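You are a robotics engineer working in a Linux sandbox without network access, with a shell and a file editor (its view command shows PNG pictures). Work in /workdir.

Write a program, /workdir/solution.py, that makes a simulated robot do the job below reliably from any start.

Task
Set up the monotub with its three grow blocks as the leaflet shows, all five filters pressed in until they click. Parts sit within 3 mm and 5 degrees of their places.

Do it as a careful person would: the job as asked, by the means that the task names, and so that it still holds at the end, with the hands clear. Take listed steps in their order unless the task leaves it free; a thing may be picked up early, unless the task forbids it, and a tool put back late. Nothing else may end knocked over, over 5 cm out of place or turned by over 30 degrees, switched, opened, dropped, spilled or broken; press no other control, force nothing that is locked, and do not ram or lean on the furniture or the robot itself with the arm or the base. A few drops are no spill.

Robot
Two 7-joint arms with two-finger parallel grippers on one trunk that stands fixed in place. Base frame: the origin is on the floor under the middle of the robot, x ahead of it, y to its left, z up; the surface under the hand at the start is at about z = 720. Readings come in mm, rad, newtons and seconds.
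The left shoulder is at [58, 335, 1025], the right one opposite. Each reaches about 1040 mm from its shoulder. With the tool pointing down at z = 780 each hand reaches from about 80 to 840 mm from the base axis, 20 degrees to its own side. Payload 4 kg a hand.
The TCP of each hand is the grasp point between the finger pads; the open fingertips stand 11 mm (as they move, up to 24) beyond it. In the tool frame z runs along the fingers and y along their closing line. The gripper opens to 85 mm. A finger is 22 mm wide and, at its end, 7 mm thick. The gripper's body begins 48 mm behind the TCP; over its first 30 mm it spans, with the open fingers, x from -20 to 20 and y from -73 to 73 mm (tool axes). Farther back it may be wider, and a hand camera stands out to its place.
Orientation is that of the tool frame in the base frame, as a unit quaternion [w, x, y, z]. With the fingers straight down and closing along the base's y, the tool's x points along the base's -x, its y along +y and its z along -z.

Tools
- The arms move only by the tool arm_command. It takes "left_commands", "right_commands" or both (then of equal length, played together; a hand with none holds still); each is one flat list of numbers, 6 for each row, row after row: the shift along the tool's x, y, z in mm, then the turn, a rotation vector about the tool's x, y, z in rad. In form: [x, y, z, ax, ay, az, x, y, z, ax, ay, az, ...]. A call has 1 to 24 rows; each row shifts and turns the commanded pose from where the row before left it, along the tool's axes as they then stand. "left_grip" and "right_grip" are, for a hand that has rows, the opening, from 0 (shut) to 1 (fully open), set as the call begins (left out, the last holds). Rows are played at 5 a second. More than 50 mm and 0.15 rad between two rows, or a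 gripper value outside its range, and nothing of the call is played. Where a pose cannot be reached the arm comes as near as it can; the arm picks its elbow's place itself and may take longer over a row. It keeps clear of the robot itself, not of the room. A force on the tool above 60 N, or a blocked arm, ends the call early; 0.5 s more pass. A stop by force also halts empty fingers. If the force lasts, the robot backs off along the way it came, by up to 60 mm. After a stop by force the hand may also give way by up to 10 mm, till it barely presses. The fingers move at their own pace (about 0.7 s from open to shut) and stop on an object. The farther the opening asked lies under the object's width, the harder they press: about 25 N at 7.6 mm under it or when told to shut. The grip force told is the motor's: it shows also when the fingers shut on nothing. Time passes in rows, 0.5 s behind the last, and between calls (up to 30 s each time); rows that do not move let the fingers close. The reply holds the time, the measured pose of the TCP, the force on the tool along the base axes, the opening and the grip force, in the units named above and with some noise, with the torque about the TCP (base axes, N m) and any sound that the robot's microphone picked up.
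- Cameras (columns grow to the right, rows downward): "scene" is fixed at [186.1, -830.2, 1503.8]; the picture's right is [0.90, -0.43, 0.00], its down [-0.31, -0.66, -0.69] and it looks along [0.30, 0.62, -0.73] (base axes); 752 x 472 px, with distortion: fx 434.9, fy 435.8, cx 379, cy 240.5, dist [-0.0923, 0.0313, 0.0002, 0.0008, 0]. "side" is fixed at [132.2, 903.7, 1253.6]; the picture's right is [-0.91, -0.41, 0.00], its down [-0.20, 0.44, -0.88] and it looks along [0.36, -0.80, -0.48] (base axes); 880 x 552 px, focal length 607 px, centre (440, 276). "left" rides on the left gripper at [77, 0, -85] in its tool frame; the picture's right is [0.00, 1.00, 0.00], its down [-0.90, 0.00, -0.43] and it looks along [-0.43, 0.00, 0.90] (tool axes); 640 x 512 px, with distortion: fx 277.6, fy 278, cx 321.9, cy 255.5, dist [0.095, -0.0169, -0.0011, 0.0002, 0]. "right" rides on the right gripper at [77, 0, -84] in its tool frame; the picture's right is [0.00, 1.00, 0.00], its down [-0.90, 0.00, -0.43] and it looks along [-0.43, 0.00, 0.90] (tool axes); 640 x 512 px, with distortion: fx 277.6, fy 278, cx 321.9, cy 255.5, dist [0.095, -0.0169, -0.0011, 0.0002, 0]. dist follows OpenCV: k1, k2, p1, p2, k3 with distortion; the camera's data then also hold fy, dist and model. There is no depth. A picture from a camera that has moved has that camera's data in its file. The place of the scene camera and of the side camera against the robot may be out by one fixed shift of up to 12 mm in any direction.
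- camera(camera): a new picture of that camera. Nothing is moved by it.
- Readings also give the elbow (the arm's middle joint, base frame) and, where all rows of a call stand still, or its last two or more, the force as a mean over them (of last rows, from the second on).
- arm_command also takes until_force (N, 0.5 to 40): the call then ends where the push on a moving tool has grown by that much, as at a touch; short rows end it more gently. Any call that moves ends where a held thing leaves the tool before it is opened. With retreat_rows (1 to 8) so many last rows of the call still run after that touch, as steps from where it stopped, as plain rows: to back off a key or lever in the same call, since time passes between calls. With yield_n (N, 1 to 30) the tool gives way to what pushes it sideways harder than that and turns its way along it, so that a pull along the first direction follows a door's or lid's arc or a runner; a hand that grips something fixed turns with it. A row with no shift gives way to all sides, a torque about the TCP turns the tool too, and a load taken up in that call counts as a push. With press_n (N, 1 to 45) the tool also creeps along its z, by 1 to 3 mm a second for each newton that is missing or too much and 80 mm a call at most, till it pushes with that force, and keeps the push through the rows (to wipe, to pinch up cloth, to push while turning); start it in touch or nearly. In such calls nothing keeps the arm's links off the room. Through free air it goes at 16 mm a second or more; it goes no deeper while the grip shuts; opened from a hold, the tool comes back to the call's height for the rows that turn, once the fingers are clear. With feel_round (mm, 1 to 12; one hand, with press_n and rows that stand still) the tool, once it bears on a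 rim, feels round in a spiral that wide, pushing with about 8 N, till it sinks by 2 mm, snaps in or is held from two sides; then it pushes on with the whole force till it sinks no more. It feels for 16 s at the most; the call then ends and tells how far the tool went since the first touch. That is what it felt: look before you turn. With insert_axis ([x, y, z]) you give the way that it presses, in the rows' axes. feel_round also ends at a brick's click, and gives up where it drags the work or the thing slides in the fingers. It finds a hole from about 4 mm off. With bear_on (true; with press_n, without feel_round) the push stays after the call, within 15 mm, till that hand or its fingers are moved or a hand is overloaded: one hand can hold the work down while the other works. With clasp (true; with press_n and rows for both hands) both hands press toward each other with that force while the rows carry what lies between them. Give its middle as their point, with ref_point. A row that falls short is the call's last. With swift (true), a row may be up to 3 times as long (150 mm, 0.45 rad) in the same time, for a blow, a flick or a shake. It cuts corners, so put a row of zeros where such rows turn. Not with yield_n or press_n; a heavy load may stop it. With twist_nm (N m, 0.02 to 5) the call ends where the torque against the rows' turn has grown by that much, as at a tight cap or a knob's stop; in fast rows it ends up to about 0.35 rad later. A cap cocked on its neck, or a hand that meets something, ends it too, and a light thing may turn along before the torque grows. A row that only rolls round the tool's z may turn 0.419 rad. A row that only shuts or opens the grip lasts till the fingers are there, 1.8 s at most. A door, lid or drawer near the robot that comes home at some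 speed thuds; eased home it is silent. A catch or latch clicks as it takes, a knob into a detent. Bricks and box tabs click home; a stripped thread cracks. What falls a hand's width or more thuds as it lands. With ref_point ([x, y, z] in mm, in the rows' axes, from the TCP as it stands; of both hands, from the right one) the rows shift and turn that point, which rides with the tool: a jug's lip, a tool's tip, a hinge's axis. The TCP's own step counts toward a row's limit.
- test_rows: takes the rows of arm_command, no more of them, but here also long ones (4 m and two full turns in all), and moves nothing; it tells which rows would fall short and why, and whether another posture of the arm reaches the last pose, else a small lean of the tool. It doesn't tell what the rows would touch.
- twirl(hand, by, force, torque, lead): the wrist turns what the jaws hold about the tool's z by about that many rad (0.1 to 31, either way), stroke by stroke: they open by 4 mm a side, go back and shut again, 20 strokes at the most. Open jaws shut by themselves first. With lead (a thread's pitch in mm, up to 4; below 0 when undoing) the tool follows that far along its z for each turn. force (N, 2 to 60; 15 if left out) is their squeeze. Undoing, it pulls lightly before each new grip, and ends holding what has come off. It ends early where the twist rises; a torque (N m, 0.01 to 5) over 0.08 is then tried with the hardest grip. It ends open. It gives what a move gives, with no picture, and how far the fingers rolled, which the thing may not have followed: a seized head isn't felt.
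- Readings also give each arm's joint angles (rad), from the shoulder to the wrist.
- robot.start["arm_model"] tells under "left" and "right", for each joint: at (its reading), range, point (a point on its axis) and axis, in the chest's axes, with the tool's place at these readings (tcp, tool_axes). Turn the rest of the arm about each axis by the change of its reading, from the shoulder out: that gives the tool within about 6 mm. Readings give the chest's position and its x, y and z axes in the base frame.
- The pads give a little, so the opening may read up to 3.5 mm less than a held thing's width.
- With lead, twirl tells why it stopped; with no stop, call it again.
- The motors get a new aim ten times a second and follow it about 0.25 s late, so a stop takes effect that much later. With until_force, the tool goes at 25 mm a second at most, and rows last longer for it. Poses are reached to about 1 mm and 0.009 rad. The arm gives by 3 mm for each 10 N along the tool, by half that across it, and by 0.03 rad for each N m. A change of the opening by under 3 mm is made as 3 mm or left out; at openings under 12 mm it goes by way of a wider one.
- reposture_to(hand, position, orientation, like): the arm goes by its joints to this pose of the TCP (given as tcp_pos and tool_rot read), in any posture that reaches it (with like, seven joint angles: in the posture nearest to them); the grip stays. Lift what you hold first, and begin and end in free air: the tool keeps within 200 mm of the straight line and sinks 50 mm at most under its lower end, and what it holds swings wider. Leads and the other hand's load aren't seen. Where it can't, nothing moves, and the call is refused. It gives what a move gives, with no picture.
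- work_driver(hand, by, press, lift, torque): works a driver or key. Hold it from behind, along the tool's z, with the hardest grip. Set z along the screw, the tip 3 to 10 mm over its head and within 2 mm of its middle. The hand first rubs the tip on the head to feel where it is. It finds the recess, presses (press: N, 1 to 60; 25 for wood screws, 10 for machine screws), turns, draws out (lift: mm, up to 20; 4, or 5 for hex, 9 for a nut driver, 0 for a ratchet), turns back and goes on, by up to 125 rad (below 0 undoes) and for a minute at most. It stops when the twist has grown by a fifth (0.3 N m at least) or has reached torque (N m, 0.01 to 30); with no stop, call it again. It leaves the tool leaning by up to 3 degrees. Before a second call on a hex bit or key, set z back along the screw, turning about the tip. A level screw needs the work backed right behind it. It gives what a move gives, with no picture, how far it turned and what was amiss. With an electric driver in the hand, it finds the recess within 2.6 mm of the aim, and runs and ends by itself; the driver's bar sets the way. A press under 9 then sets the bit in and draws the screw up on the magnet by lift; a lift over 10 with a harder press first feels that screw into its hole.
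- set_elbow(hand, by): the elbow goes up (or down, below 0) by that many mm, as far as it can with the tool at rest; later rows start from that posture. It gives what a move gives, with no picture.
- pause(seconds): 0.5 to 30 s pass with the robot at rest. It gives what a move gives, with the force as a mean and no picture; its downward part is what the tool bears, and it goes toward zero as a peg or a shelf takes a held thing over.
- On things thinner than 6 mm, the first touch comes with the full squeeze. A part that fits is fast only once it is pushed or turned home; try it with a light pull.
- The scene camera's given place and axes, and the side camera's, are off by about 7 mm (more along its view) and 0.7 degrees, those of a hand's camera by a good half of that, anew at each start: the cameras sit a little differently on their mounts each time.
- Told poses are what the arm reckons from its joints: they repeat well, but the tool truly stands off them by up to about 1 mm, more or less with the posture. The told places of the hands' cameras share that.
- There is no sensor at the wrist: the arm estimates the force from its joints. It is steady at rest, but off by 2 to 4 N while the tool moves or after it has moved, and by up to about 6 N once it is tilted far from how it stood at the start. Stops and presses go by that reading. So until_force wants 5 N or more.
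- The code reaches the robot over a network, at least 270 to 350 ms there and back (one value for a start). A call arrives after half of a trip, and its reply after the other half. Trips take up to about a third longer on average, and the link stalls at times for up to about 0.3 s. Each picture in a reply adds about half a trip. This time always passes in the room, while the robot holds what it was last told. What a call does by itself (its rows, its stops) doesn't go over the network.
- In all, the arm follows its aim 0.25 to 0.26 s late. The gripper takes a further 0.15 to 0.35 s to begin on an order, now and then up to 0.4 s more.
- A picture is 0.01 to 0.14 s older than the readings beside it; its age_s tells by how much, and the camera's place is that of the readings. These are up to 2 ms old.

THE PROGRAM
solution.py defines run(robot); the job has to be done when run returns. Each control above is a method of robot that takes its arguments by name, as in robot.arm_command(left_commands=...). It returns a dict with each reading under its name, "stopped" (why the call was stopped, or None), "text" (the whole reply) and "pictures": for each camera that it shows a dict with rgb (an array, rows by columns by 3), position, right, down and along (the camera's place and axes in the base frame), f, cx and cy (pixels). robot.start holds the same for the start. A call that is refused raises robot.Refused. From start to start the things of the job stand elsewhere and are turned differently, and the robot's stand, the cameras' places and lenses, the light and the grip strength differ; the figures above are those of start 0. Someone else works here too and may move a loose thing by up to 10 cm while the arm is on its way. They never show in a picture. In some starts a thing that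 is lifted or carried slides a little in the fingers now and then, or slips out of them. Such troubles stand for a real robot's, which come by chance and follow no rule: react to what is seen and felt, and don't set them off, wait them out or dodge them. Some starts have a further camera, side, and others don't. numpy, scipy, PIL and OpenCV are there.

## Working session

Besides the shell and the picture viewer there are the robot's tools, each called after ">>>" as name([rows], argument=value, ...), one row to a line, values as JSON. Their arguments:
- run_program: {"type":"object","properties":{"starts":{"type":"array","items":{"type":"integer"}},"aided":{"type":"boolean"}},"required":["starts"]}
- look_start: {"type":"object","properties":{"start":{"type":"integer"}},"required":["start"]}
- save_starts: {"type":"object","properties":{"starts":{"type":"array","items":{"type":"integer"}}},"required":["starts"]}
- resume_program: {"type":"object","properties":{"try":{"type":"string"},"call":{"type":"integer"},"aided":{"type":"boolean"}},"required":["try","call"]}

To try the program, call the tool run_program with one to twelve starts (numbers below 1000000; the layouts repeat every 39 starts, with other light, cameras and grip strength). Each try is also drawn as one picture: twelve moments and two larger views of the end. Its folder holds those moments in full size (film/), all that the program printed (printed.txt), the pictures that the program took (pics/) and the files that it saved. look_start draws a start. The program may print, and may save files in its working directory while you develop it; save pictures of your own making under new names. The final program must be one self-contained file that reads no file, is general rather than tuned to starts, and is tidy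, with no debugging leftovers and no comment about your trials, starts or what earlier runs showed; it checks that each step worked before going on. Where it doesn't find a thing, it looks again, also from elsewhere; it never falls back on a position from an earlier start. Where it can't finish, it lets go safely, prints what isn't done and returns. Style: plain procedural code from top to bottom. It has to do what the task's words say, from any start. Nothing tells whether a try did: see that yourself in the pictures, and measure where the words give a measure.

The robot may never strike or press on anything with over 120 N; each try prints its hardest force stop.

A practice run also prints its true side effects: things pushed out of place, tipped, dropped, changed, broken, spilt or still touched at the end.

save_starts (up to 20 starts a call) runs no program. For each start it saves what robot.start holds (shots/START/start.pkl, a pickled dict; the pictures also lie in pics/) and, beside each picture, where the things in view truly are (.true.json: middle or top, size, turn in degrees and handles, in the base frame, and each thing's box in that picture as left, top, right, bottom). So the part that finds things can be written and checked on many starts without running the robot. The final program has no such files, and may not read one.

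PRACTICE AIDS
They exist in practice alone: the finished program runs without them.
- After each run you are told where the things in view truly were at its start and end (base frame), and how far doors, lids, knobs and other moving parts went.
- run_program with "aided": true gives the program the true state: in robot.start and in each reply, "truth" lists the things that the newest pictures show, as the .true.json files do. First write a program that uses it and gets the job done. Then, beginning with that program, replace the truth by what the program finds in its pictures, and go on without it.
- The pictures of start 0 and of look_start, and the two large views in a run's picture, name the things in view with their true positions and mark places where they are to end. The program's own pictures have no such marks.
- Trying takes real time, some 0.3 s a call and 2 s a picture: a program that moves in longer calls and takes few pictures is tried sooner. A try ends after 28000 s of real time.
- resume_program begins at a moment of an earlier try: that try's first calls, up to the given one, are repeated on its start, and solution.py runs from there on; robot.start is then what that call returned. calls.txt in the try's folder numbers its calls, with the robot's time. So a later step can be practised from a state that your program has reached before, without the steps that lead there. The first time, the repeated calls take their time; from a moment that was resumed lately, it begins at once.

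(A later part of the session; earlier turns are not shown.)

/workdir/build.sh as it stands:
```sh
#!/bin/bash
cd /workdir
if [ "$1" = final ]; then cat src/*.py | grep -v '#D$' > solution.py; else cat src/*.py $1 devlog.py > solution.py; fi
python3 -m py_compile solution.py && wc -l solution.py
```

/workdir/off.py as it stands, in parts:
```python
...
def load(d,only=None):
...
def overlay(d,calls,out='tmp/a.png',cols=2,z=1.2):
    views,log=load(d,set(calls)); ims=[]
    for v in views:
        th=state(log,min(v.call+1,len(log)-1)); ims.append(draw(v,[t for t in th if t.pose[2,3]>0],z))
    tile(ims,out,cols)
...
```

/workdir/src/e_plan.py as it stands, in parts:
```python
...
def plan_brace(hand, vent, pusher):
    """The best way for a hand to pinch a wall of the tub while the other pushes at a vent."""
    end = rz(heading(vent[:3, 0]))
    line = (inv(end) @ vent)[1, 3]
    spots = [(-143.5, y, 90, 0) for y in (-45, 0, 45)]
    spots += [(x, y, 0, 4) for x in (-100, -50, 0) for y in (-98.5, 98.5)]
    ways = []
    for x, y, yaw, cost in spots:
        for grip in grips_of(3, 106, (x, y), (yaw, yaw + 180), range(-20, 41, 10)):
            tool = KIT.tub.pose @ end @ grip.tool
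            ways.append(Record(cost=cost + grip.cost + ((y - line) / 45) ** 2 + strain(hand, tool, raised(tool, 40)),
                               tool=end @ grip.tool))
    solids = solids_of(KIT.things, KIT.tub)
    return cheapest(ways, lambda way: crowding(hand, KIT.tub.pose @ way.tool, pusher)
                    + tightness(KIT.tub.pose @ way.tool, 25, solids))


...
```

```bash
cd /workdir && cat src/f_act.py
```

```text
# ---------------------------------------------------------------- getting about

PARKED = {hand: at(380, 500 * SIDE[hand], 1020) @ pointing(180) for hand in HANDS}


class Setback(Exception):
    """A step did not go as it should."""


def expect(condition, otherwise):
    if not condition:
        note('SETBACK', otherwise)  #D
        raise Setback(otherwise)


def follow(hand):
    """Lets what a hand holds go along with it."""
    if BOT.held[hand]:
        BOT.held[hand].pose = BOT.tool[hand] @ inv(BOT.held[hand].grip)


def go(hand, *poses, **options):
    ended = move({hand: poses}, **options)
    follow(hand)
    thing = BOT.held[hand]
    if thing and BOT.reply[hand + '_grip_width'] < HANDLING[thing.kind.name].width - 4:
        BOT.held[hand] = None
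        expect(False, f'the {thing.kind.name} slipped out of the fingers')
    return ended


def creep(hand, *poses, step=5.0):
    """Moves slowly and stops at a touch. Tells whether the hand got to the last pose."""
    go(hand, *poses, step=step, until_force=8)
    return apart(BOT.tool[hand], poses[-1])[0] < 3


def travel(hand, pose, opening=None):
    """Goes up till the hand and its load are above everything, across, and down to a pose."""
    thing = BOT.held[hand]
    points = gripper_skin(OPEN / 2)
    if thing:
        points = np.r_[points, carry(inv(thing.grip), thing.kind.edges[:, 0])]
    top = max(TABLE + TUB.height, *(carry(other.pose, other.kind.edges[:, 0])[:, 2].max()
                                    for other in KIT.things if other is not thing))
    above = [raised(end, max(top + 25 - carry(end, points)[:, 2].min(), 0)) for end in (BOT.tool[hand], pose)]
    if max(apart(BOT.tool[hand], pose)) < 12:
        above = []
    expect(go(hand, *above, pose, opening=opening), 'the way was blocked')


def park(hand):
    if apart(BOT.tool[hand], PARKED[hand])[0] > 20:
        travel(hand, PARKED[hand], OPEN)


# ---------------------------------------------------------------- surveying the table

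def tour(variant):
    """Pictures of the whole table from above; each variant takes them from other places."""
    shift = np.array([(0, 0, 0), (-70, 60, -30), (50, -40, 20)][variant % 3])
    views = []
    for hand in HANDS:
        if BOT.tool[hand][2, 3] < 980:
            park(hand)
    for place, pitch in (((560, 480, 1150), 5), ((720, 270, 1150), 30)):
        move({hand: [viewpoint((place + shift) * (1, SIDE[hand], 1), 180, pitch)] for hand in HANDS}, OPEN)
        views += [look(hand) for hand in HANDS]
    for hand in HANDS:
        post = viewpoint(((560, 90, 1170) + shift) * (1, SIDE[hand], 1), 90 * SIDE[hand], 20)
        move({hand: [post], OTHER[hand]: [PARKED[OTHER[hand]]]})
        views.append(look(hand))
    return views


def find_all(views, things):
    """Finds the things again or anew. Returns those that are missing."""
    missing = []
    for thing in things:
        if not (thing.pose[2, 3] > 0 and locate(thing, views)):
            result = search(thing, views, (620, -40), (400, 820))
            if result:
                settle(thing, result.pose)
            else:
                missing.append(thing)
    return missing


def survey():
    """Finds everything that stands on the table, looking again from elsewhere if need be."""
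    missing = [thing for thing in KIT.things if thing is KIT.top or not thing.placed]
    for _ in range(3):
        missing = find_all(tour(KIT.tours), missing)
        KIT.tours += 1
        if not missing:
            return


def first_survey():
    """Calibrates the hand cameras on the fingers and the things, and finds the things."""
    views = [view_of(hand, BOT.robot.start['pictures'][hand]) for hand in HANDS]
    views += tour(0)
    for view in views[2:4]:
        find_pads(view)
    calibrate(views, [], (3, 2, 2, 1.5))
    for some in (KIT.things[:3], KIT.things[3:]):
        find_all(views, some)
        found = [thing for thing in KIT.things if thing.pose[2, 3] > 0]
        calibrate(views, found, (4, 3, 2, 2, 1.5))
    KIT.tours = 1
    if len(found) < len(KIT.things):
        survey()
    feet = np.concatenate([carry(thing.pose, thing.kind.edges[:, 0])[:, :2] for thing in found])
    KIT.area = np.insert(ConvexHull(feet).equations, 2, 0, axis=1)[None]
    note('survey', [(t.kind.name, show(t.pose)) for t in KIT.things], [show(inv(MOUNT) @ BOT.mount[h]) for h in HANDS])  #D


def stays(thing, view):
    """Finds a thing again, from higher up if need be. Tells whether it still is where it was."""
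    before = thing.pose
    if not locate(thing, [view]):
        go(view.hand, raised(BOT.tool[view.hand], 1080 - BOT.tool[view.hand][2, 3]))
        expect(locate(thing, [look(view.hand)]), f'the {thing.kind.name} is not where it was')
        return False
    distance, angle = apart(before, thing.pose)
    return distance < 8 and (angle < 6 or not thing.kind.period)


# ---------------------------------------------------------------- taking and putting

def take(way):
    """Takes a thing as planned. Tells False, with the hand empty, if the thing has been moved."""
    hand, thing, handling = way.hand, way.thing, HANDLING[way.thing.kind.name]
    grip = way.take.like @ way.take.tool
    note('take', thing.kind.name, hand, tool_angles(hand, thing.pose @ grip).round(), round(way.cost, 1))  #D
    park(OTHER[hand])
    travel(hand, raised(thing.pose @ grip, 110 if thing.kind.radius > 50 else 70), OPEN)
    if not stays(thing, look(hand)):
        return False
    tool = thing.pose @ grip
    go(hand, raised(tool, 45), opening=handling.wide, rest=3)
    expect(creep(hand, tool), f'something is in the way at the {thing.kind.name}')
    width = set_grip(hand, handling.width - 12)
    note('width', width)  #D
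    expect(-3 < width - handling.width < (12 if thing.kind is GRID else 3), f'the fingers missed the {thing.kind.name}')
    thing.grip, BOT.held[hand] = way.grip.tool, thing
    go(hand, raised(tool, 40), step=8)
    expect(find_in_hand(thing, look(hand)), f'the {thing.kind.name} is not in the fingers')
    return True


def let_go(hand, way=None):
    """Opens a hand and draws it up, clear of what it held."""
    thing, BOT.held[hand] = BOT.held[hand], None
    set_grip(hand, HANDLING[thing.kind.name].loose if thing else BOT.reply[hand + '_grip_width'] + 18)
    if way and way.seat.leans:
        target = parting(way.seat.base.pose @ way.seat.local, BOT.tool[hand])
        go(hand, halfway(BOT.tool[hand], target), step=2)
        go(hand, target, step=1)
    closing = BOT.tool[hand][:3, 1]
    go(hand, at(*40 * (UP - closing * closing[2])) @ BOT.tool[hand], step=10)


def watch(hand):
    """A picture of the tub's rim from a corner, past the big part that the other hand holds over it."""
    posts = []
    for corner in (35, 50, 130, 145, 215, 230, 310, 325):
        for distance, height, pitch in ((300, 290, -20), (340, 300, -25), (270, 290, -10)):
            post = KIT.tub.pose @ rz(corner) @ viewpoint((distance, 0, height), 180, pitch)
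            posts.append(Record(cost=strain(hand, post) + max(post[0, 3] - 600, 0) / 10, pose=post))
    post = cheapest(posts, lambda post: crowding(hand, post.pose, BOT.tool[OTHER[hand]]))
    expect(post, 'there is no place to watch the tub from')
    travel(hand, post.pose, OPEN)
    return look(hand)


def aim(hand, seats, offset):
    """Brings the held thing to an offset from the best of its seats, and looks at both.

    Returns the way chosen, with the pose that the thing is to have.
    """
    thing = BOT.held[hand]
    for _ in range(4):
        way = plan_put(hand, thing, seats, thing.grip)
        expect(way, f'the {thing.kind.name} cannot be put in its place as it is held')
        base = way.seat.base
        travel(hand, raised(base.pose @ way.seat.local @ offset @ inv(way.seat.local) @ way.local @ thing.grip,
                            way.seat.entry + 20))
        view = look(hand)
        expect(find_in_hand(thing, view), f'the {thing.kind.name} is not in the fingers')
        before = KIT.tub.pose
        if not base.placed or stays(KIT.top, watch(OTHER[hand]) if thing.kind.radius > 100 else view):
            if thing.kind.radius > 100 and apart(before, KIT.tub.pose)[0] < 2.5:
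                settle(KIT.tub, halfway(before, KIT.tub.pose))
            way.goal = base.pose @ way.local
            note('put', thing.kind.name, tool_angles(hand, way.goal @ thing.grip).round(), round(way.cost, 1))  #D
            return way
        park(OTHER[hand])
    expect(False, 'the tub does not keep still')


def close_in(hand, pose):
    """Corrects the place of a hand that is nearly at a pose till it is there."""
    for _ in range(4):
        distance, angle = apart(BOT.tool[hand], pose)
        if distance < 0.7 and angle < 0.4:
            return
        go(hand, pose, step=3)


def lower(hand, goal, entry):
    """Lowers the held thing from the height entry to a pose. Tells whether it got there."""
    thing = BOT.held[hand]
    if entry > 50:
        go(hand, raised(goal, entry) @ thing.grip, step=10)
        if not creep(hand, raised(goal, 20) @ thing.grip):
            return False
        find_in_hand(thing, look(hand))
        entry = 16
    go(hand, raised(goal, entry) @ thing.grip, step=10)
    close_in(hand, raised(goal, entry) @ thing.grip)
    if creep(hand, raised(goal, 2.5) @ thing.grip, step=3) and not BOT.reply['stopped']:
        close_in(hand, raised(goal, 2.5) @ thing.grip)
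        creep(hand, goal @ thing.grip, step=1)
    note('lowered', show(inv(goal) @ thing.pose), BOT.reply[hand + '_contact_force'])  #D
    return thing.pose[2, 3] - goal[2, 3] < 3.5


def press(shifts):
    """Pushes on in small steps till there is a click, then eases off. Tells whether it clicked."""
    hand = list(shifts)[0]
    before, BOT.heard, steps = np.array(BOT.reply[hand + '_contact_force']), '', 0
    while 'snap' not in BOT.heard and steps < 18 and (before - BOT.reply[hand + '_contact_force']) @ unit(shifts[hand]) < 34:
        nudge(shifts)
        steps += 1
    note('pressed', steps, BOT.heard, [BOT.reply[h + '_contact_force'] for h in shifts])  #D
    force = (before - BOT.reply[hand + '_contact_force']) @ unit(shifts[hand])
    while force > 2 and steps > 0:
        back = min(max(int(force / 5), 1), steps)
        nudge({name: -back * shift for name, shift in shifts.items()})
        force, steps = (before - BOT.reply[hand + '_contact_force']) @ unit(shifts[hand]), steps - back
    note('eased', steps, [BOT.reply[h + '_contact_force'] for h in shifts])  #D
    follow(hand)
    return 'snap' in BOT.heard


def put_down(hand, seats):
    """Sets the held thing down on one of the seats; the fan filter is pressed home. Returns the seat."""
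    thing = BOT.held[hand]
    for _ in range(3):
        way = aim(hand, seats, at())
        if thing.kind is CAP and way.seat.base.placed:
            done = lower(hand, raised(way.goal, 2.5), way.seat.entry) and press({hand: -1.2 * UP})
        else:
            done = lower(hand, way.goal, way.seat.entry)
        if done:
            let_go(hand, way)
            thing.pose = way.seat.base.pose @ way.seat.local
            return way.seat
        go(hand, raised(way.goal, way.seat.entry) @ thing.grip, step=12)
    expect(False, f'the {thing.kind.name} does not go into its place')


def brace(hand, grip):
    """Pinches a wall of the tub."""
    travel(hand, raised(KIT.tub.pose @ grip, 60), 30)
    expect(stays(KIT.tub, look(hand)), 'the tub has been moved')
    expect(creep(hand, raised(KIT.tub.pose @ grip, 35), KIT.tub.pose @ grip), 'something is in the way at the wall')
    expect(1 < set_grip(hand, 0) < 6, 'the fingers missed the wall')


def push_in(hand, seats):
    """Pushes the held filter into a vent till it clicks, while the other hand holds the tub."""
    thing, helper = BOT.held[hand], OTHER[hand]
    way = aim(hand, seats, at(55))
    brace(helper, way.brace.tool)
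    for _ in range(3):
        view = look(hand)
        expect(find_in_hand(thing, view) and locate(KIT.tub, [view]), 'the filter or its vent cannot be seen')
        goal = KIT.tub.pose @ way.local
        outward = goal[:3, 0]
        before, nearly, home = (at(*gap * outward) @ goal @ thing.grip for gap in (40, 20, 1))
        expect(creep(hand, before, nearly), 'something is in the way at the vent')
        go(hand, nearly)
        creep(hand, home, step=1.5)
        note('entered', show(inv(goal) @ thing.pose), BOT.reply[hand + '_contact_force'])  #D
        if (thing.pose - goal)[:3, 3] @ outward < 5 and press({hand: -1.2 * outward, helper: 1.2 * outward}):
            set_grip(hand, HANDLING[VENT.name].loose)
            BOT.held[hand], thing.pose = None, KIT.tub.pose @ way.local
            go(hand, at(*12 * outward) @ BOT.tool[hand], raised(before, 30), step=12)
            let_go(helper)
            park(helper)
            return way.seat
        go(hand, before, raised(at(*55 * outward) @ home, 60), step=8)
    expect(False, 'the vent filter does not click')


def sits(hand, thing, seat):
    """Looks at a thing that has been let go. Tells whether it sits in its seat."""
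    go(hand, raised(BOT.tool[hand], 125 if thing.kind.radius > 50 else 25), opening=OPEN)
    view = look(hand)
    if thing.kind is not LID:
        before = KIT.top.pose
        expect(locate(KIT.top, [view]), 'the tub is not where it was')
        thing.pose = KIT.top.pose @ inv(before) @ thing.pose
    place = seat.base.pose @ seat.local
    result = fit_thing(thing, thing.pose, [view], PERCHED)
    error = inv(place) @ result.pose
    note('SITS', thing.kind.name, show(error), round(result.share, 2), result.count)  #D
    expect(result.share > 0.35, f'the {thing.kind.name} is not where it was put')
    if thing.kind is VENT:
        thing.pose = result.pose
        return norm(carry(error, (0, 0, 18.5)) - (0, 0, 18.5)) < 3 and error[0, 0] > np.cos(np.radians(5))
    if abs(error[2, 3]) > 4.5 or error[2, 2] < np.cos(np.radians(4)):
        thing.pose = result.pose
        return False
    result = fit_thing(thing, thing.pose, [view])
    thing.pose, error = result.pose, inv(place) @ result.pose
    note('LEVEL', thing.kind.name, show(error), round(result.share, 2), result.count)  #D
    slack = {GRID.name: 1.6, BLOCK.name: 2.8}.get(thing.kind.name, 5)
    return norm(error[:2, 3]) < slack and (not thing.kind.period or abs(heading(error[:2, 0])) < 3)


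# ---------------------------------------------------------------- the job

def recover():
    """Frees the hands, setting down what they hold, and looks over the table again."""
    for hand in HANDS:
        if not BOT.held[hand]:
            if BOT.tool[hand][2, 3] < 900:
                let_go(hand)
            park(hand)
    for hand in HANDS:
        if BOT.held[hand]:
            put_down(hand, list(islice(free_seats(BOT.held[hand]), 400)))
    survey()


def install(kind, seats):
    """Brings a part of a kind into one of its seats, trying again where something goes wrong."""
    things = [thing for thing in KIT.things if thing.kind is kind and not thing.placed]
    for _ in range(6):
        try:
            ways = [way for way in (plan_move(thing, thing.pose, seats) for thing in things) if way]
            way = min(ways, key=lambda way: way.cost, default=None) or plan_relay(things[0], seats)
            expect(way, f'no hand can bring the {kind.name} to its place')
            things = [way.thing]
            if not take(way):
                continue
            if way.put.seat.base is KIT.table:
                put_down(way.hand, [way.put.seat])
                continue
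            seat = (push_in if kind is VENT else put_down)(way.hand, seats)
            if sits(way.hand, way.thing, seat):
                way.thing.placed = True
                return way.thing
        except Setback as setback:
            print(f'Looking again, as {setback}.')
            recover()
    expect(False, f'the {kind.name} is not in its place')


def assemble():
    """The steps of the leaflet."""
    grid = install(GRID, [seat_of(KIT.tub, at(z=4), 135)])
    for pocket in POCKETS:
        install(BLOCK, block_seats(grid, pocket))
    for vent in sorted(VENTS, key=lambda vent: -(KIT.tub.pose @ vent)[0, 3]):
        install(VENT, vent_seats(vent))
    KIT.top = install(LID, [seat_of(KIT.tub, at(z=120) @ rz(yaw), 18) for yaw in (0, 180)])
    install(NOZZLE, [seat_of(KIT.top, at(*NOZZLE_HOLE, 5), 22)])
    install(GAUGE, [seat_of(KIT.top, at(*GAUGE_HOLE, 6), 22)])
    fan = install(FAN, [seat_of(KIT.top, at(*FAN_HOLE, 14), 18)])
    install(CAP, [seat_of(fan, at(z=18), 16)])


def begin(robot):
    BOT.robot, BOT.tool, BOT.skins, BOT.heard = robot, {}, {}, ''
    BOT.gain = {hand: np.ones(3) for hand in HANDS}
    BOT.mount = {hand: MOUNT for hand in HANDS}
    BOT.held = {hand: None for hand in HANDS}
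    keep(robot.start)
    KIT.things = [Record(kind=kind, pose=NOWHERE, placed=kind is TUB) for kind in PARTS]
    KIT.tub = KIT.top = KIT.things[0]
    KIT.table = Record(pose=at(z=TABLE), placed=False)


def run(robot):
    begin(robot)
    first_survey()
    assemble()
    for hand in HANDS:
        park(hand)
    print('The monotub is set up.')
```

```bash
cd /workdir && cat devlog.py && cat off.py && ls runs/013_start1 && grep -n -i -B8 -A3 "missed the wall" runs/013_start1/log.txt | head -80
```

```text
# ---- development logging (not part of the final program) ----
_run = run
_LOG = []
_OUT = []
def show(T):
    return '(%.1f %.1f %.1f | %.1f %.1f %.1f)' % (*T[:3, 3], *Rotation.from_matrix(T[:3, :3]).as_euler('xyz', degrees=True))
def note(*a):
    if not _OUT: _OUT.append(open('log.txt', 'w', buffering=1))
    print(len(_LOG) - 1, 't%.0f' % BOT.reply['t'], *[str(x).replace('np.float64', '') for x in a], file=_OUT[0])
def run(robot):
    import pickle, traceback, time
    log = _LOG
    del log[:]
    def strip(r):
        d = {k: v for k, v in r.items() if k != 'pictures'}
        d['pictures'] = {c: {a: b for a, b in p.items() if a != 'rgb'} for c, p in r.get('pictures', {}).items()}
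        if hasattr(KIT, 'things'):
            d['state'] = ([(t.kind.name, t.pose.copy(), t.placed) for t in KIT.things], dict(BOT.mount))
        return d
    class W:
        Refused = robot.Refused
        start = robot.start
        def __getattr__(self, name):
            f = getattr(robot, name)
            def g(**kw):
                try:
                    r = f(**kw)
                except robot.Refused as e:
                    log.append((name, kw, {'refused': str(e), 'pictures': {}}))
                    raise
                log.append((name, kw, strip(r)))
                if r.get('truth'): globals()['TRUTH'] = r['truth']
                if r.get('heard') and r['heard'] != 'snap': note('HEARD', r['heard'])
                return r
            return g
    log.append(('start', {}, strip(robot.start)))
    globals()['TRUTH'] = robot.start.get('truth')
    try:
        _run(W())
    except Exception:
        print(traceback.format_exc()[-200:]); note(traceback.format_exc())
    finally:
        print('cpu', round(time.process_time(), 1), 'calls', len(log) - 1)
        pickle.dump(log, open('log.pkl', 'wb'))
"""offline helpers"""
import sys, os, glob, pickle, json, time
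import numpy as np, cv2
src=''.join(open(f).read() for f in sorted(glob.glob('/workdir/src/*.py')))
exec(compile(src,'src','exec'))
np.set_printoptions(precision=2,suppress=True,linewidth=220)
def note(*a): print(*a)
def reset(start):
    BOT.tool={}; BOT.heard=''; BOT.skins={}; BOT.gain={h:np.ones(3) for h in HANDS}; BOT.mount={h:MOUNT.copy() for h in HANDS}; keep(start)
def load(d,only=None):
    log=pickle.load(open(d+'/log.pkl','rb')); reset(log[0][2])
    files={c:sorted(glob.glob(f'{d}/pics/*_{c}.png')) for c in HANDS}; idx={c:0 for c in HANDS}; out=[]; truth={}
    for n,(name,kw,r) in enumerate(log):
        if 'left_tcp_pos' in r: keep(r)
        for c,p in r['pictures'].items():
            if c not in HANDS or idx[c]>=len(files[c]): continue
            f=files[c][idx[c]]; idx[c]+=1
            if only is not None and n not in only: continue
            p=dict(p,rgb=cv2.imread(f)[:,:,::-1]); v=view_of(c,p); v.file=f; v.call=n; v.truth=r.get('truth'); v.reply=BOT.reply; out.append(v)
    return out,log
NAMES={'monotub':TUB,'drain grid':GRID,'grow block':BLOCK,'monotub lid':LID,'vent filter':VENT,'mist nozzle':NOZZLE,'humidity gauge':GAUGE,'air fan':FAN,'fan filter':CAP}
def layout(s):
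    T={}
    for f in glob.glob(f'/workdir/shots/{s%39}/pics/*.true.json'):
        for t in json.load(open(f))['things']:
            if t['name'] in NAMES: T[(t['name'],tuple(t['centre']))]=t
    return list(T.values())
def tile(ims,out,cols):
    H=max(i.shape[0] for i in ims);W=max(i.shape[1] for i in ims)
    ims=[cv2.copyMakeBorder(i,0,H-i.shape[0],0,W-i.shape[1],0) for i in ims]
    while len(ims)%cols: ims.append(ims[0]*0)
    cv2.imwrite(out,np.vstack([np.hstack(ims[i:i+cols]) for i in range(0,len(ims),cols)]))
def draw(v,things,z=1.,crop=None,size=None,pads=False,others=None):
    sets=[seen_edges(v,t.kind,t.pose,solids_of(others or things,t)) for t in things]+([moved_edges(v.tool,PAD_STRIPS)] if pads else [])
    E=np.concatenate(sets); im=np.clip(v.image[:,:,::-1]*1.15,0,255).astype(np.uint8); lo=np.zeros(2); hi=np.array([640,512.])
    if len(E):
        uv=project(v,E[:,0]); o,w,_=compare(v,E,1.5)
        if crop: lo=np.maximum(uv.min(0)-crop,0); hi=np.minimum(uv.max(0)+crop,hi); z=size/max(hi-lo)
    im=cv2.warpAffine(im,np.array([[z,0,-lo[0]*z],[0,z,-lo[1]*z]]),tuple(((hi-lo)*z).astype(int)),flags=cv2.INTER_CUBIC)
    if len(E):
        for q,ww in zip(uv,w): cv2.circle(im,tuple(np.round((q-lo)*z*8).astype(int)),9,(0,255,0) if ww>0.2 else (0,0,255),-1,cv2.LINE_AA,3)
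    return im
def show(T): return f'{T[:3,3].round(1)} {Rotation.from_matrix(T[:3,:3]).as_euler("ZYX",degrees=True).round(1)}'
def truth_pose(t):
    k=NAMES[t['name']]; c=t['centre']
    return at(c[0],c[1],t['foot_top_z'][0])@rz(t['yaw'])
def match(kind,pose,T):
    c=[t for t in T if NAMES[t['name']] is kind]
    t=min(c,key=lambda t:norm(np.array(t['centre'][:2])-pose[:2,3])); P=truth_pose(t)
    per=kind.period or 1e-6
    return pose[:3,3]-P[:3,3],(heading(pose[:3,0])-t['yaw']+per/2)%per-per/2
KINDS={k.name:k for k in NAMES.values()}
def state(log,n):
    while 'state' not in log[n][2]: n-=1
    th,m=log[n][2]['state']; BOT.mount=dict(m)
    KIT.things=[Record(kind=KINDS[k],pose=p.copy(),placed=pl) for k,p,pl in th]; KIT.tub=KIT.top=KIT.things[0]
    if KIT.things[1].placed: KIT.top=KIT.things[1]
    return KIT.things
def overlay(d,calls,out='tmp/a.png',cols=2,z=1.2):
    views,log=load(d,set(calls)); ims=[]
    for v in views:
        th=state(log,min(v.call+1,len(log)-1)); ims.append(draw(v,[t for t in th if t.pose[2,3]>0],z))
    tile(ims,out,cols)
def tail(d,pat='',skip='search|survey'):
    import re
    for l in open(d+'/log.txt'):
        if re.search(pat,l) and not re.search(skip,l): print(l.rstrip()[:170])
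calls.txt
film
film.png
log.pkl
log.txt
pics
printed.txt
solution.py
81-129 t281 take vent filter right [-261.   -0.    0.] 0.1
82-132 t292 locate vent filter (0.4 0.1 -0.0 | -0.0 0.0 -1.1) 0.89 87
83-135 t299 width 37.2
84-137 t301 in hand vent filter (-0.4 0.2 0.1 | 0.3 -0.1 0.0) 0.76 77
85-139 t304 in hand vent filter (-0.1 0.1 0.1 | 0.4 0.0 -0.1) 0.8 78
86-139 t304 locate tub (0.6 0.1 0.0 | -0.0 0.0 0.1) 0.89 46
87-139 t304 put vent filter [-270.    0.    1.] 0.1
88-141 t310 locate tub (-0.5 0.0 -0.0 | -0.0 -0.0 -0.2) 0.72 252
89:143 t316 SETBACK the fingers missed the wall
90-148 t329 in hand vent filter (0.1 -0.0 -0.1 | -0.1 -0.1 -0.1) 0.74 78
91-148 t329 put vent filter [-240.    0.    1.] 13.1
92-152 t336 lowered (-0.2 0.4 0.4 | 0.3 0.2 -0.1) [0.1, 1.6, -0.6]
--
103-165 t360 take vent filter right [-240.   -0.   -0.] 0.1
104-168 t368 locate vent filter (0.3 -0.1 -0.0 | -0.0 0.0 -0.1) 0.88 87
105-171 t376 width 36.7
106-173 t378 in hand vent filter (0.3 0.1 0.4 | 0.2 0.4 -0.1) 0.74 77
107-175 t382 in hand vent filter (0.0 0.1 -0.0 | 0.2 -0.2 -0.1) 0.74 77
108-175 t382 locate tub (0.7 0.6 0.0 | -0.0 -0.0 0.2) 0.86 50
109-175 t382 put vent filter [-270.   -0.    0.] 0.1
110-177 t387 locate tub (-0.9 -0.3 0.0 | 0.0 -0.0 -0.3) 0.73 250
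111:179 t393 SETBACK the fingers missed the wall
112-181 t398 short left (494.8 43.0 889.8 | 179.9 0.0 0.0) (495.3 46.4 889.9 | -179.5 0.1 0.0)
113-184 t406 in hand vent filter (-0.8 0.0 2.1 | 0.1 2.8 0.2) 0.77 77
114-184 t406 put vent filter [-240.   -3.    0.] 13.1
--
126-204 t441 take vent filter right [-240.   -0.   -0.] 0.1
127-207 t449 locate vent filter (-0.1 -0.5 -0.0 | -0.0 0.0 -0.4) 0.89 87
128-210 t456 width 36.7
129-212 t458 in hand vent filter (0.5 0.1 -0.1 | 0.2 -0.0 0.0) 0.72 77
130-214 t463 in hand vent filter (0.1 0.1 -0.1 | 0.3 0.1 -0.0) 0.71 78
131-214 t463 locate tub (-0.0 0.7 0.0 | 0.0 0.0 0.1) 0.91 49
132-214 t463 put vent filter [-270.   -0.    0.] 0.1
133-216 t468 locate tub (-0.7 -0.1 0.0 | 0.0 -0.0 -0.3) 0.73 248
134:218 t474 SETBACK the fingers missed the wall
135-223 t487 in hand vent filter (-1.4 -0.1 3.6 | -0.2 4.1 0.0) 0.75 77
136-223 t487 put vent filter [-240.   -4.    0.] 13.1
137-228 t496 lowered (0.0 -0.2 0.1 | 0.0 0.2 -0.0) [0.2, 1.6, -0.7]
--
148-241 t519 take vent filter right [-239.   -0.    0.] 0.1
149-244 t527 locate vent filter (-0.1 -0.6 -0.0 | 0.0 0.0 -0.4) 0.88 87
150-247 t534 width 36.7
151-249 t536 in hand vent filter (0.5 0.0 0.0 | 0.0 -0.1 -0.1) 0.71 77
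152-251 t540 in hand vent filter (0.0 0.1 -0.1 | 0.2 0.1 -0.1) 0.79 77
153-251 t540 locate tub (-0.3 0.3 -0.0 | -0.0 -0.0 0.1) 0.82 47
154-251 t540 put vent filter [-270.    0.    0.] 0.2
155-253 t546 locate tub (-0.4 0.3 0.0 | 0.0 -0.0 -0.2) 0.72 253
156:255 t552 SETBACK the fingers missed the wall
157-260 t564 in hand vent filter (-0.0 -0.0 0.0 | -0.1 -0.1 0.0) 0.71 77
158-260 t564 put vent filter [-240.    0.    0.] 13.1
159-265 t572 lowered (-0.5 -0.2 0.1 | -0.2 -0.2 -0.2) [-0.2, 0.1, -0.5]
--
170-278 t596 take vent filter right [-239.   -5.   -0.] 0.1
171-281 t605 locate vent filter (-0.2 -0.2 0.0 | 0.0 -0.0 -0.9) 0.88 85
172-284 t612 width 37.2
173-286 t614 in hand vent filter (-1.0 0.1 -0.3 | 0.4 -0.2 -0.6) 0.72 75
174-288 t619 in hand vent filter (-0.2 0.1 0.2 | 0.4 0.1 -0.2) 0.76 75
175-288 t619 locate tub (0.9 0.5 0.0 | 0.0 0.0 0.2) 0.8 80
176-288 t619 put vent filter [-271.   -5.    1.] 0.0
177-290 t624 locate tub (-0.8 0.0 0.0 | 0.0 -0.0 -0.3) 0.75 252
178:292 t631 SETBACK the fingers missed the wall
179-297 t644 in hand vent filter (-0.4 -0.0 1.6 | -0.1 3.3 0.4) 0.76 75
180-297 t644 put vent filter [-240.   -8.    1.] 13.1
181-304 t655 lowered (-0.3 0.1 0.3 | -0.2 0.0 0.1) [0.0, 0.4, 0.4]
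--
192-317 t678 take vent filter right [-60.  -0.   0.] 0.1
193-319 t682 locate vent filter (0.4 -0.4 -0.0 | -0.0 -0.0 -0.7) 0.93 53
194-322 t690 width 36.7
195-324 t692 in hand vent filter (-0.1 0.2 0.5 | 0.3 0.0 0.1) 0.86 53
196-326 t696 in hand vent filter (0.9 -0.2 2.4 | -0.2 -3.4 0.0) 0.88 53
197-326 t696 locate tub (-0.7 -0.1 0.0 | 0.0 0.0 -0.1) 0.65 206
198-326 t696 put vent filter [-90.   3.   0.] 0.0
199-328 t702 locate tub (0.1 0.5 -0.0 | -0.0 -0.0 -0.1) 0.67 253
200:330 t708 SETBACK the fingers missed the wall
201-332 t712 short left (496.4 39.6 889.9 | 179.8 -0.2 -0.5) (497.1 42.9 890.3 | -179.5 -0.1 -0.5)
202-335 t720 in hand vent filter (0.0 0.1 -0.1 | -0.0 0.1 -0.1) 0.87 53
203-335 t720 put vent filter [-60.   3.   0.] 13.1
```

```bash
cd /workdir && export OPENBLAS_NUM_THREADS=1 && python3 -c "
import pickle
log=pickle.load(open('runs/013_start1/log.pkl','rb'))
for n in range(139,147):
    name,kw,r=log[n]
    print(n,name,{k:(len(v)//6 if isinstance(v,list) else v) for k,v in kw.items()},r.get('t'),r.get('left_tcp_pos'),r.get('left_contact_force'),r.get('left_grip_width'),r.get('left_grip_force'),r.get('stopped'))
print(log[143][2]['text'])
for t in log[141][2]['truth']: print(t['name'],t['centre'],t['yaw'])
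" && python3 -c "
from off import *
overlay('runs/013_start1',[139,141])"
```

```text
139 camera {'camera': 'right'} None None None None None None
140 arm_command {'left_grip': 0.35294117647058826, 'left_commands': 15} 309.8 [495.7, 45.0, 910.9] [-0.6, 0.9, 1.3] 29.5 0.1 None
141 camera {'camera': 'left'} None None None None None None
142 arm_command {'until_force': 8, 'left_commands': 15} 314.2 [494.3, 44.5, 850.0] [-0.4, 1.0, 2.1] 29.5 0.0 None
143 arm_command {'left_commands': 3, 'left_grip': 0.0} 316.2 [494.8, 47.5, 850.6] [-0.5, 3.7, 2.5] 12.0 43.8 None
144 arm_command {'left_commands': 3, 'left_grip': 0.35294117647058826} 318.5 [494.9, 47.4, 850.6] [0.4, -1.0, 0.4] 30.5 0.1 None
145 arm_command {'left_commands': 5} 320.4 [494.7, 44.5, 889.9] [-1.2, 3.1, 1.1] 30.5 0.1 None
146 arm_command {'left_grip': 1.0, 'left_commands': 16} 324.5 [378.2, 499.1, 1020.5] [-0.2, 1.7, 2.0] 85.2 0.1 None
t: 316.2
left_tcp_pos: [494.8, 47.5, 850.6]
left_tool_rot: [-0.005, 1.0, 0.0, -0.002]
left_contact_force: [-0.5, 3.7, 2.5]
left_mean force: [-0.49, 2.91, 1.97]
left_torque: [0.5, 0.13, 0.15]
left_grip_width: 12.0
left_grip_force: 43.8
left_joint angles: [0.504, 0.702, -0.12, 1.513, 0.105, 0.942, -0.66]
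left_elbow: [300.0, 204.0, 1347.2]
right_tcp_pos: [494.3, -325.2, 886.6]
right_tool_rot: [0.002, 0.709, -0.705, 0.0]
right_contact_force: [0.3, -0.5, -0.3]
right_mean force: [0.33, -0.47, -0.28]
right_torque: [0.03, -0.08, 0.13]
right_grip_width: 37.2
right_grip_force: 43.6
right_joint angles: [-0.105, 0.489, -0.164, 1.784, 0.105, 0.88, -1.672]
right_elbow: [255.0, -356.0, 1396.9]
left joints allow a turn about the tool's z of: [4.363, -3.316]
chest position: [0.1, 0.1, 1024.8]
chest axes: [[1.0, 0.0, 0.0], [0.0, 1.0, -0.0001], [0.0, 0.0001, 1.0]]
monotub [450.0, -100.0, 785.0] -90.0
drain grid [450.0, -99.0, 744.0] -90.0
grow block [450.0, -100.0, 762.0] -90.0
grow block [449.0, -182.0, 762.0] -89.0
grow block [450.0, -17.0, 762.0] -90.0
monotub lid [626.0, -465.0, 740.0] -88.0
humidity gauge [661.0, -181.0, 733.0] 91.0
mist nozzle [374.0, -613.0, 742.0] -33.0
air fan [447.0, -712.0, 732.0] -120.0
vent filter [402.0, 123.0, 738.0] -42.0
vent filter [521.0, 90.0, 738.0] -12.0
vent filter [494.0, -312.0, 872.0] -11.0
vent filter [480.0, -326.0, 738.0] -37.0
fan filter [437.0, -481.0, 729.0] -168.0
leaflet [880.0, -408.0, 853.0] -88.0
```

View /workdir/tmp/a.png

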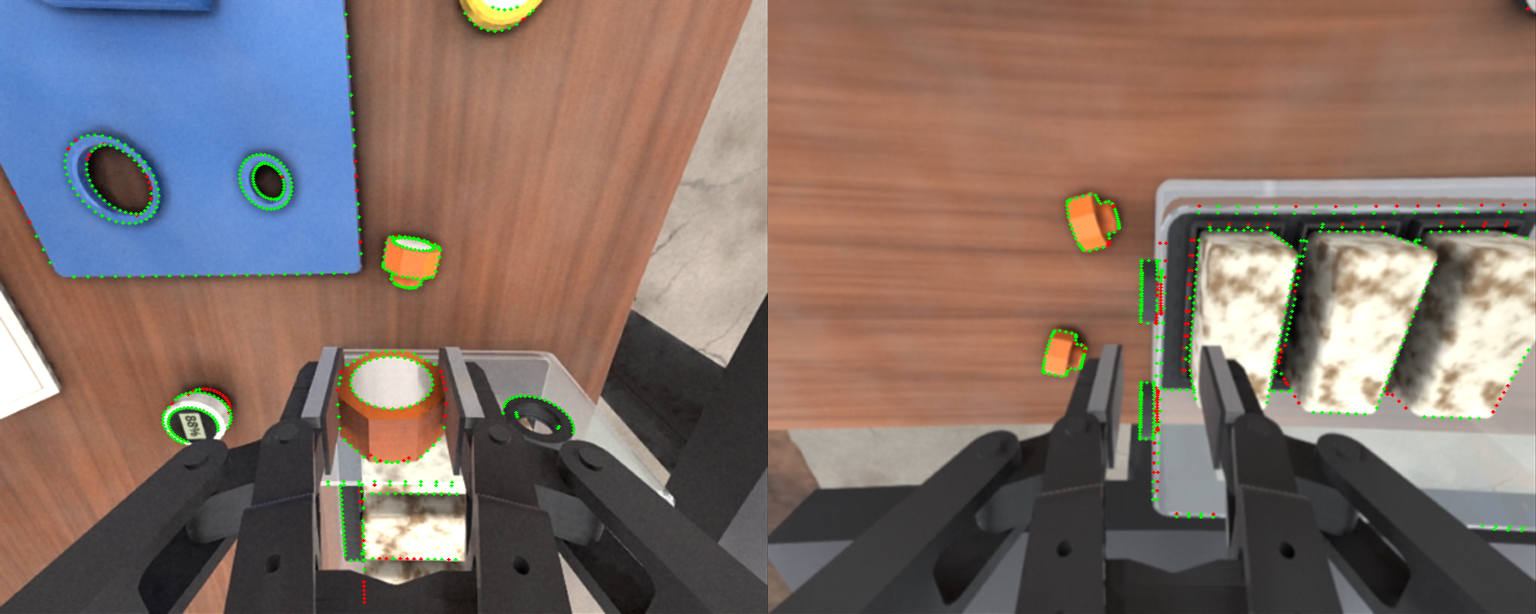

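```bash
cd /workdir && sed -i 's/grips_of(3, 106, (x, y)/grips_of(3, 114, (x, y)/' src/e_plan.py && ./build.sh
```

```text
1405 solution.py
```

>>> run_program(starts=[1,0], aided=true)

```text
start 1: the program ran to its end; ended at 977 s after 481 calls; force stops 0; side effects: none; picture: runs/014_start1/film.png
truly, at the start (base frame, mm): monotub middle [450.0, -100.0, 785.0], turned -90.0 degrees; drain grid middle [779.0, 31.0, 740.0], turned -84.0 degrees; grow block middle [401.0, 495.0, 750.0], turned -104.0 degrees; grow block middle [673.0, 344.0, 750.0], turned -93.0 degrees; grow block middle [651.0, 470.0, 750.0], turned -119.0 degrees; monotub lid middle [626.0, -465.0, 740.0], turned -88.0 degrees; humidity gauge middle [661.0, -181.0, 733.0], turned 91.0 degrees; mist nozzle middle [374.0, -613.0, 742.0], turned -33.0 degrees; air fan middle [447.0, -712.0, 732.0], turned -120.0 degrees; vent filter middle [402.0, 123.0, 738.0], turned -42.0 degrees; vent filter middle [521.0, 90.0, 738.0], turned -12.0 degrees; vent filter middle [368.0, -366.0, 738.0], turned -20.0 degrees; vent filter middle [480.0, -326.0, 738.0], turned -37.0 degrees; fan filter middle [437.0, -481.0, 729.0], turned -168.0 degrees; leaflet middle [880.0, -408.0, 853.0], turned -88.0 degrees
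truly, at the end (base frame, mm): monotub middle [450.0, -97.0, 785.0], turned -90.0 degrees; drain grid middle [450.0, -96.0, 744.0], turned -91.0 degrees; grow block middle [451.0, -97.0, 762.0], turned -90.0 degrees; grow block middle [450.0, -180.0, 762.0], turned -90.0 degrees; grow block middle [450.0, -15.0, 762.0], turned -90.0 degrees; monotub lid middle [451.0, -97.0, 860.0], turned -90.0 degrees; humidity gauge middle [493.0, -9.0, 859.0], turned -104.0 degrees; mist nozzle middle [402.0, -9.0, 867.0], turned 169.0 degrees; air fan middle [451.0, -182.0, 866.0], turned 90.0 degrees; vent filter middle [496.0, 60.0, 812.0], turned 0.0 degrees; vent filter middle [405.0, -255.0, 812.0], turned -2.0 degrees; vent filter middle [495.0, -255.0, 812.0], turned 177.0 degrees; vent filter middle [406.0, 61.0, 812.0], turned -176.0 degrees; fan filter middle [451.0, -182.0, 881.0], turned 27.0 degrees
Looking again, as the drain grid slipped out of the fingers.
Looking again, as the grow block slipped out of the fingers.
Looking again, as the grow block slipped out of the fingers.
Looking again, as the tub does not keep still.
The monotub is set up.
cpu 64.9 calls 481

start 0: the program ran to its end; ended at 321 s after 152 calls; force stops 0; side effects: none; picture: runs/014_start0/film.png
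truly, at the start (base frame, mm): monotub middle [450.0, 0.0, 785.0], turned -90.0 degrees; drain grid middle [756.0, 162.0, 740.0], turned 58.0 degrees; grow block middle [412.0, 497.0, 750.0], turned 166.0 degrees; grow block middle [574.0, 477.0, 750.0], turned -55.0 degrees; grow block middle [448.0, 364.0, 750.0], turned -91.0 degrees; monotub lid middle [629.0, -335.0, 740.0], turned -94.0 degrees; humidity gauge middle [316.0, -377.0, 733.0], turned -142.0 degrees; mist nozzle middle [386.0, -586.0, 742.0], turned -163.0 degrees; air fan middle [421.0, -381.0, 732.0], turned 77.0 degrees; vent filter middle [410.0, 236.0, 738.0], turned -24.0 degrees; vent filter middle [398.0, 183.0, 738.0], turned -22.0 degrees; vent filter middle [408.0, -294.0, 738.0], turned -58.0 degrees; vent filter middle [425.0, -234.0, 738.0], turned -60.0 degrees; fan filter middle [405.0, -496.0, 729.0], turned 117.0 degrees
truly, at the end (base frame, mm): monotub middle [450.0, 0.0, 785.0], turned -90.0 degrees; drain grid middle [451.0, 0.0, 744.0], turned 90.0 degrees; grow block middle [411.0, 502.0, 750.0], turned 167.0 degrees; grow block middle [574.0, 477.0, 750.0], turned -55.0 degrees; grow block middle [458.0, 380.0, 747.0], turned 94.0 degrees; monotub lid middle [629.0, -335.0, 740.0], turned -94.0 degrees; humidity gauge middle [316.0, -377.0, 733.0], turned -142.0 degrees; mist nozzle middle [386.0, -586.0, 742.0], turned -163.0 degrees; air fan middle [421.0, -381.0, 732.0], turned 77.0 degrees; vent filter middle [410.0, 236.0, 738.0], turned -24.0 degrees; vent filter middle [398.0, 183.0, 738.0], turned -22.0 degrees; vent filter middle [408.0, -294.0, 738.0], turned -58.0 degrees; vent filter middle [425.0, -234.0, 738.0], turned -60.0 degrees; fan filter middle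 [405.0, -496.0, 729.0], turned 117.0 degrees; leaflet middle [888.0, -300.0, 853.0], turned -86.0 degrees
Looking again, as the grow block slipped out of the fingers.
Looking again, as the fingers missed the grow block.
Looking again, as the fingers missed the grow block.
Looking again, as the fingers missed the grow block.
Looking again, as the fingers missed the grow block.
Looking again, as the fingers missed the grow block.
 in its place')
    ~~~~~~^^^^^^^^^^^^^^^^^^^^^^^^^^^^^^^^^^^^^^^^^^^^^^^
  File "solution.py", line 978, in expect
    raise Setback(otherwise)
<run_path>.Setback: the grow block is not in its place

cpu 46.2 calls 152
```

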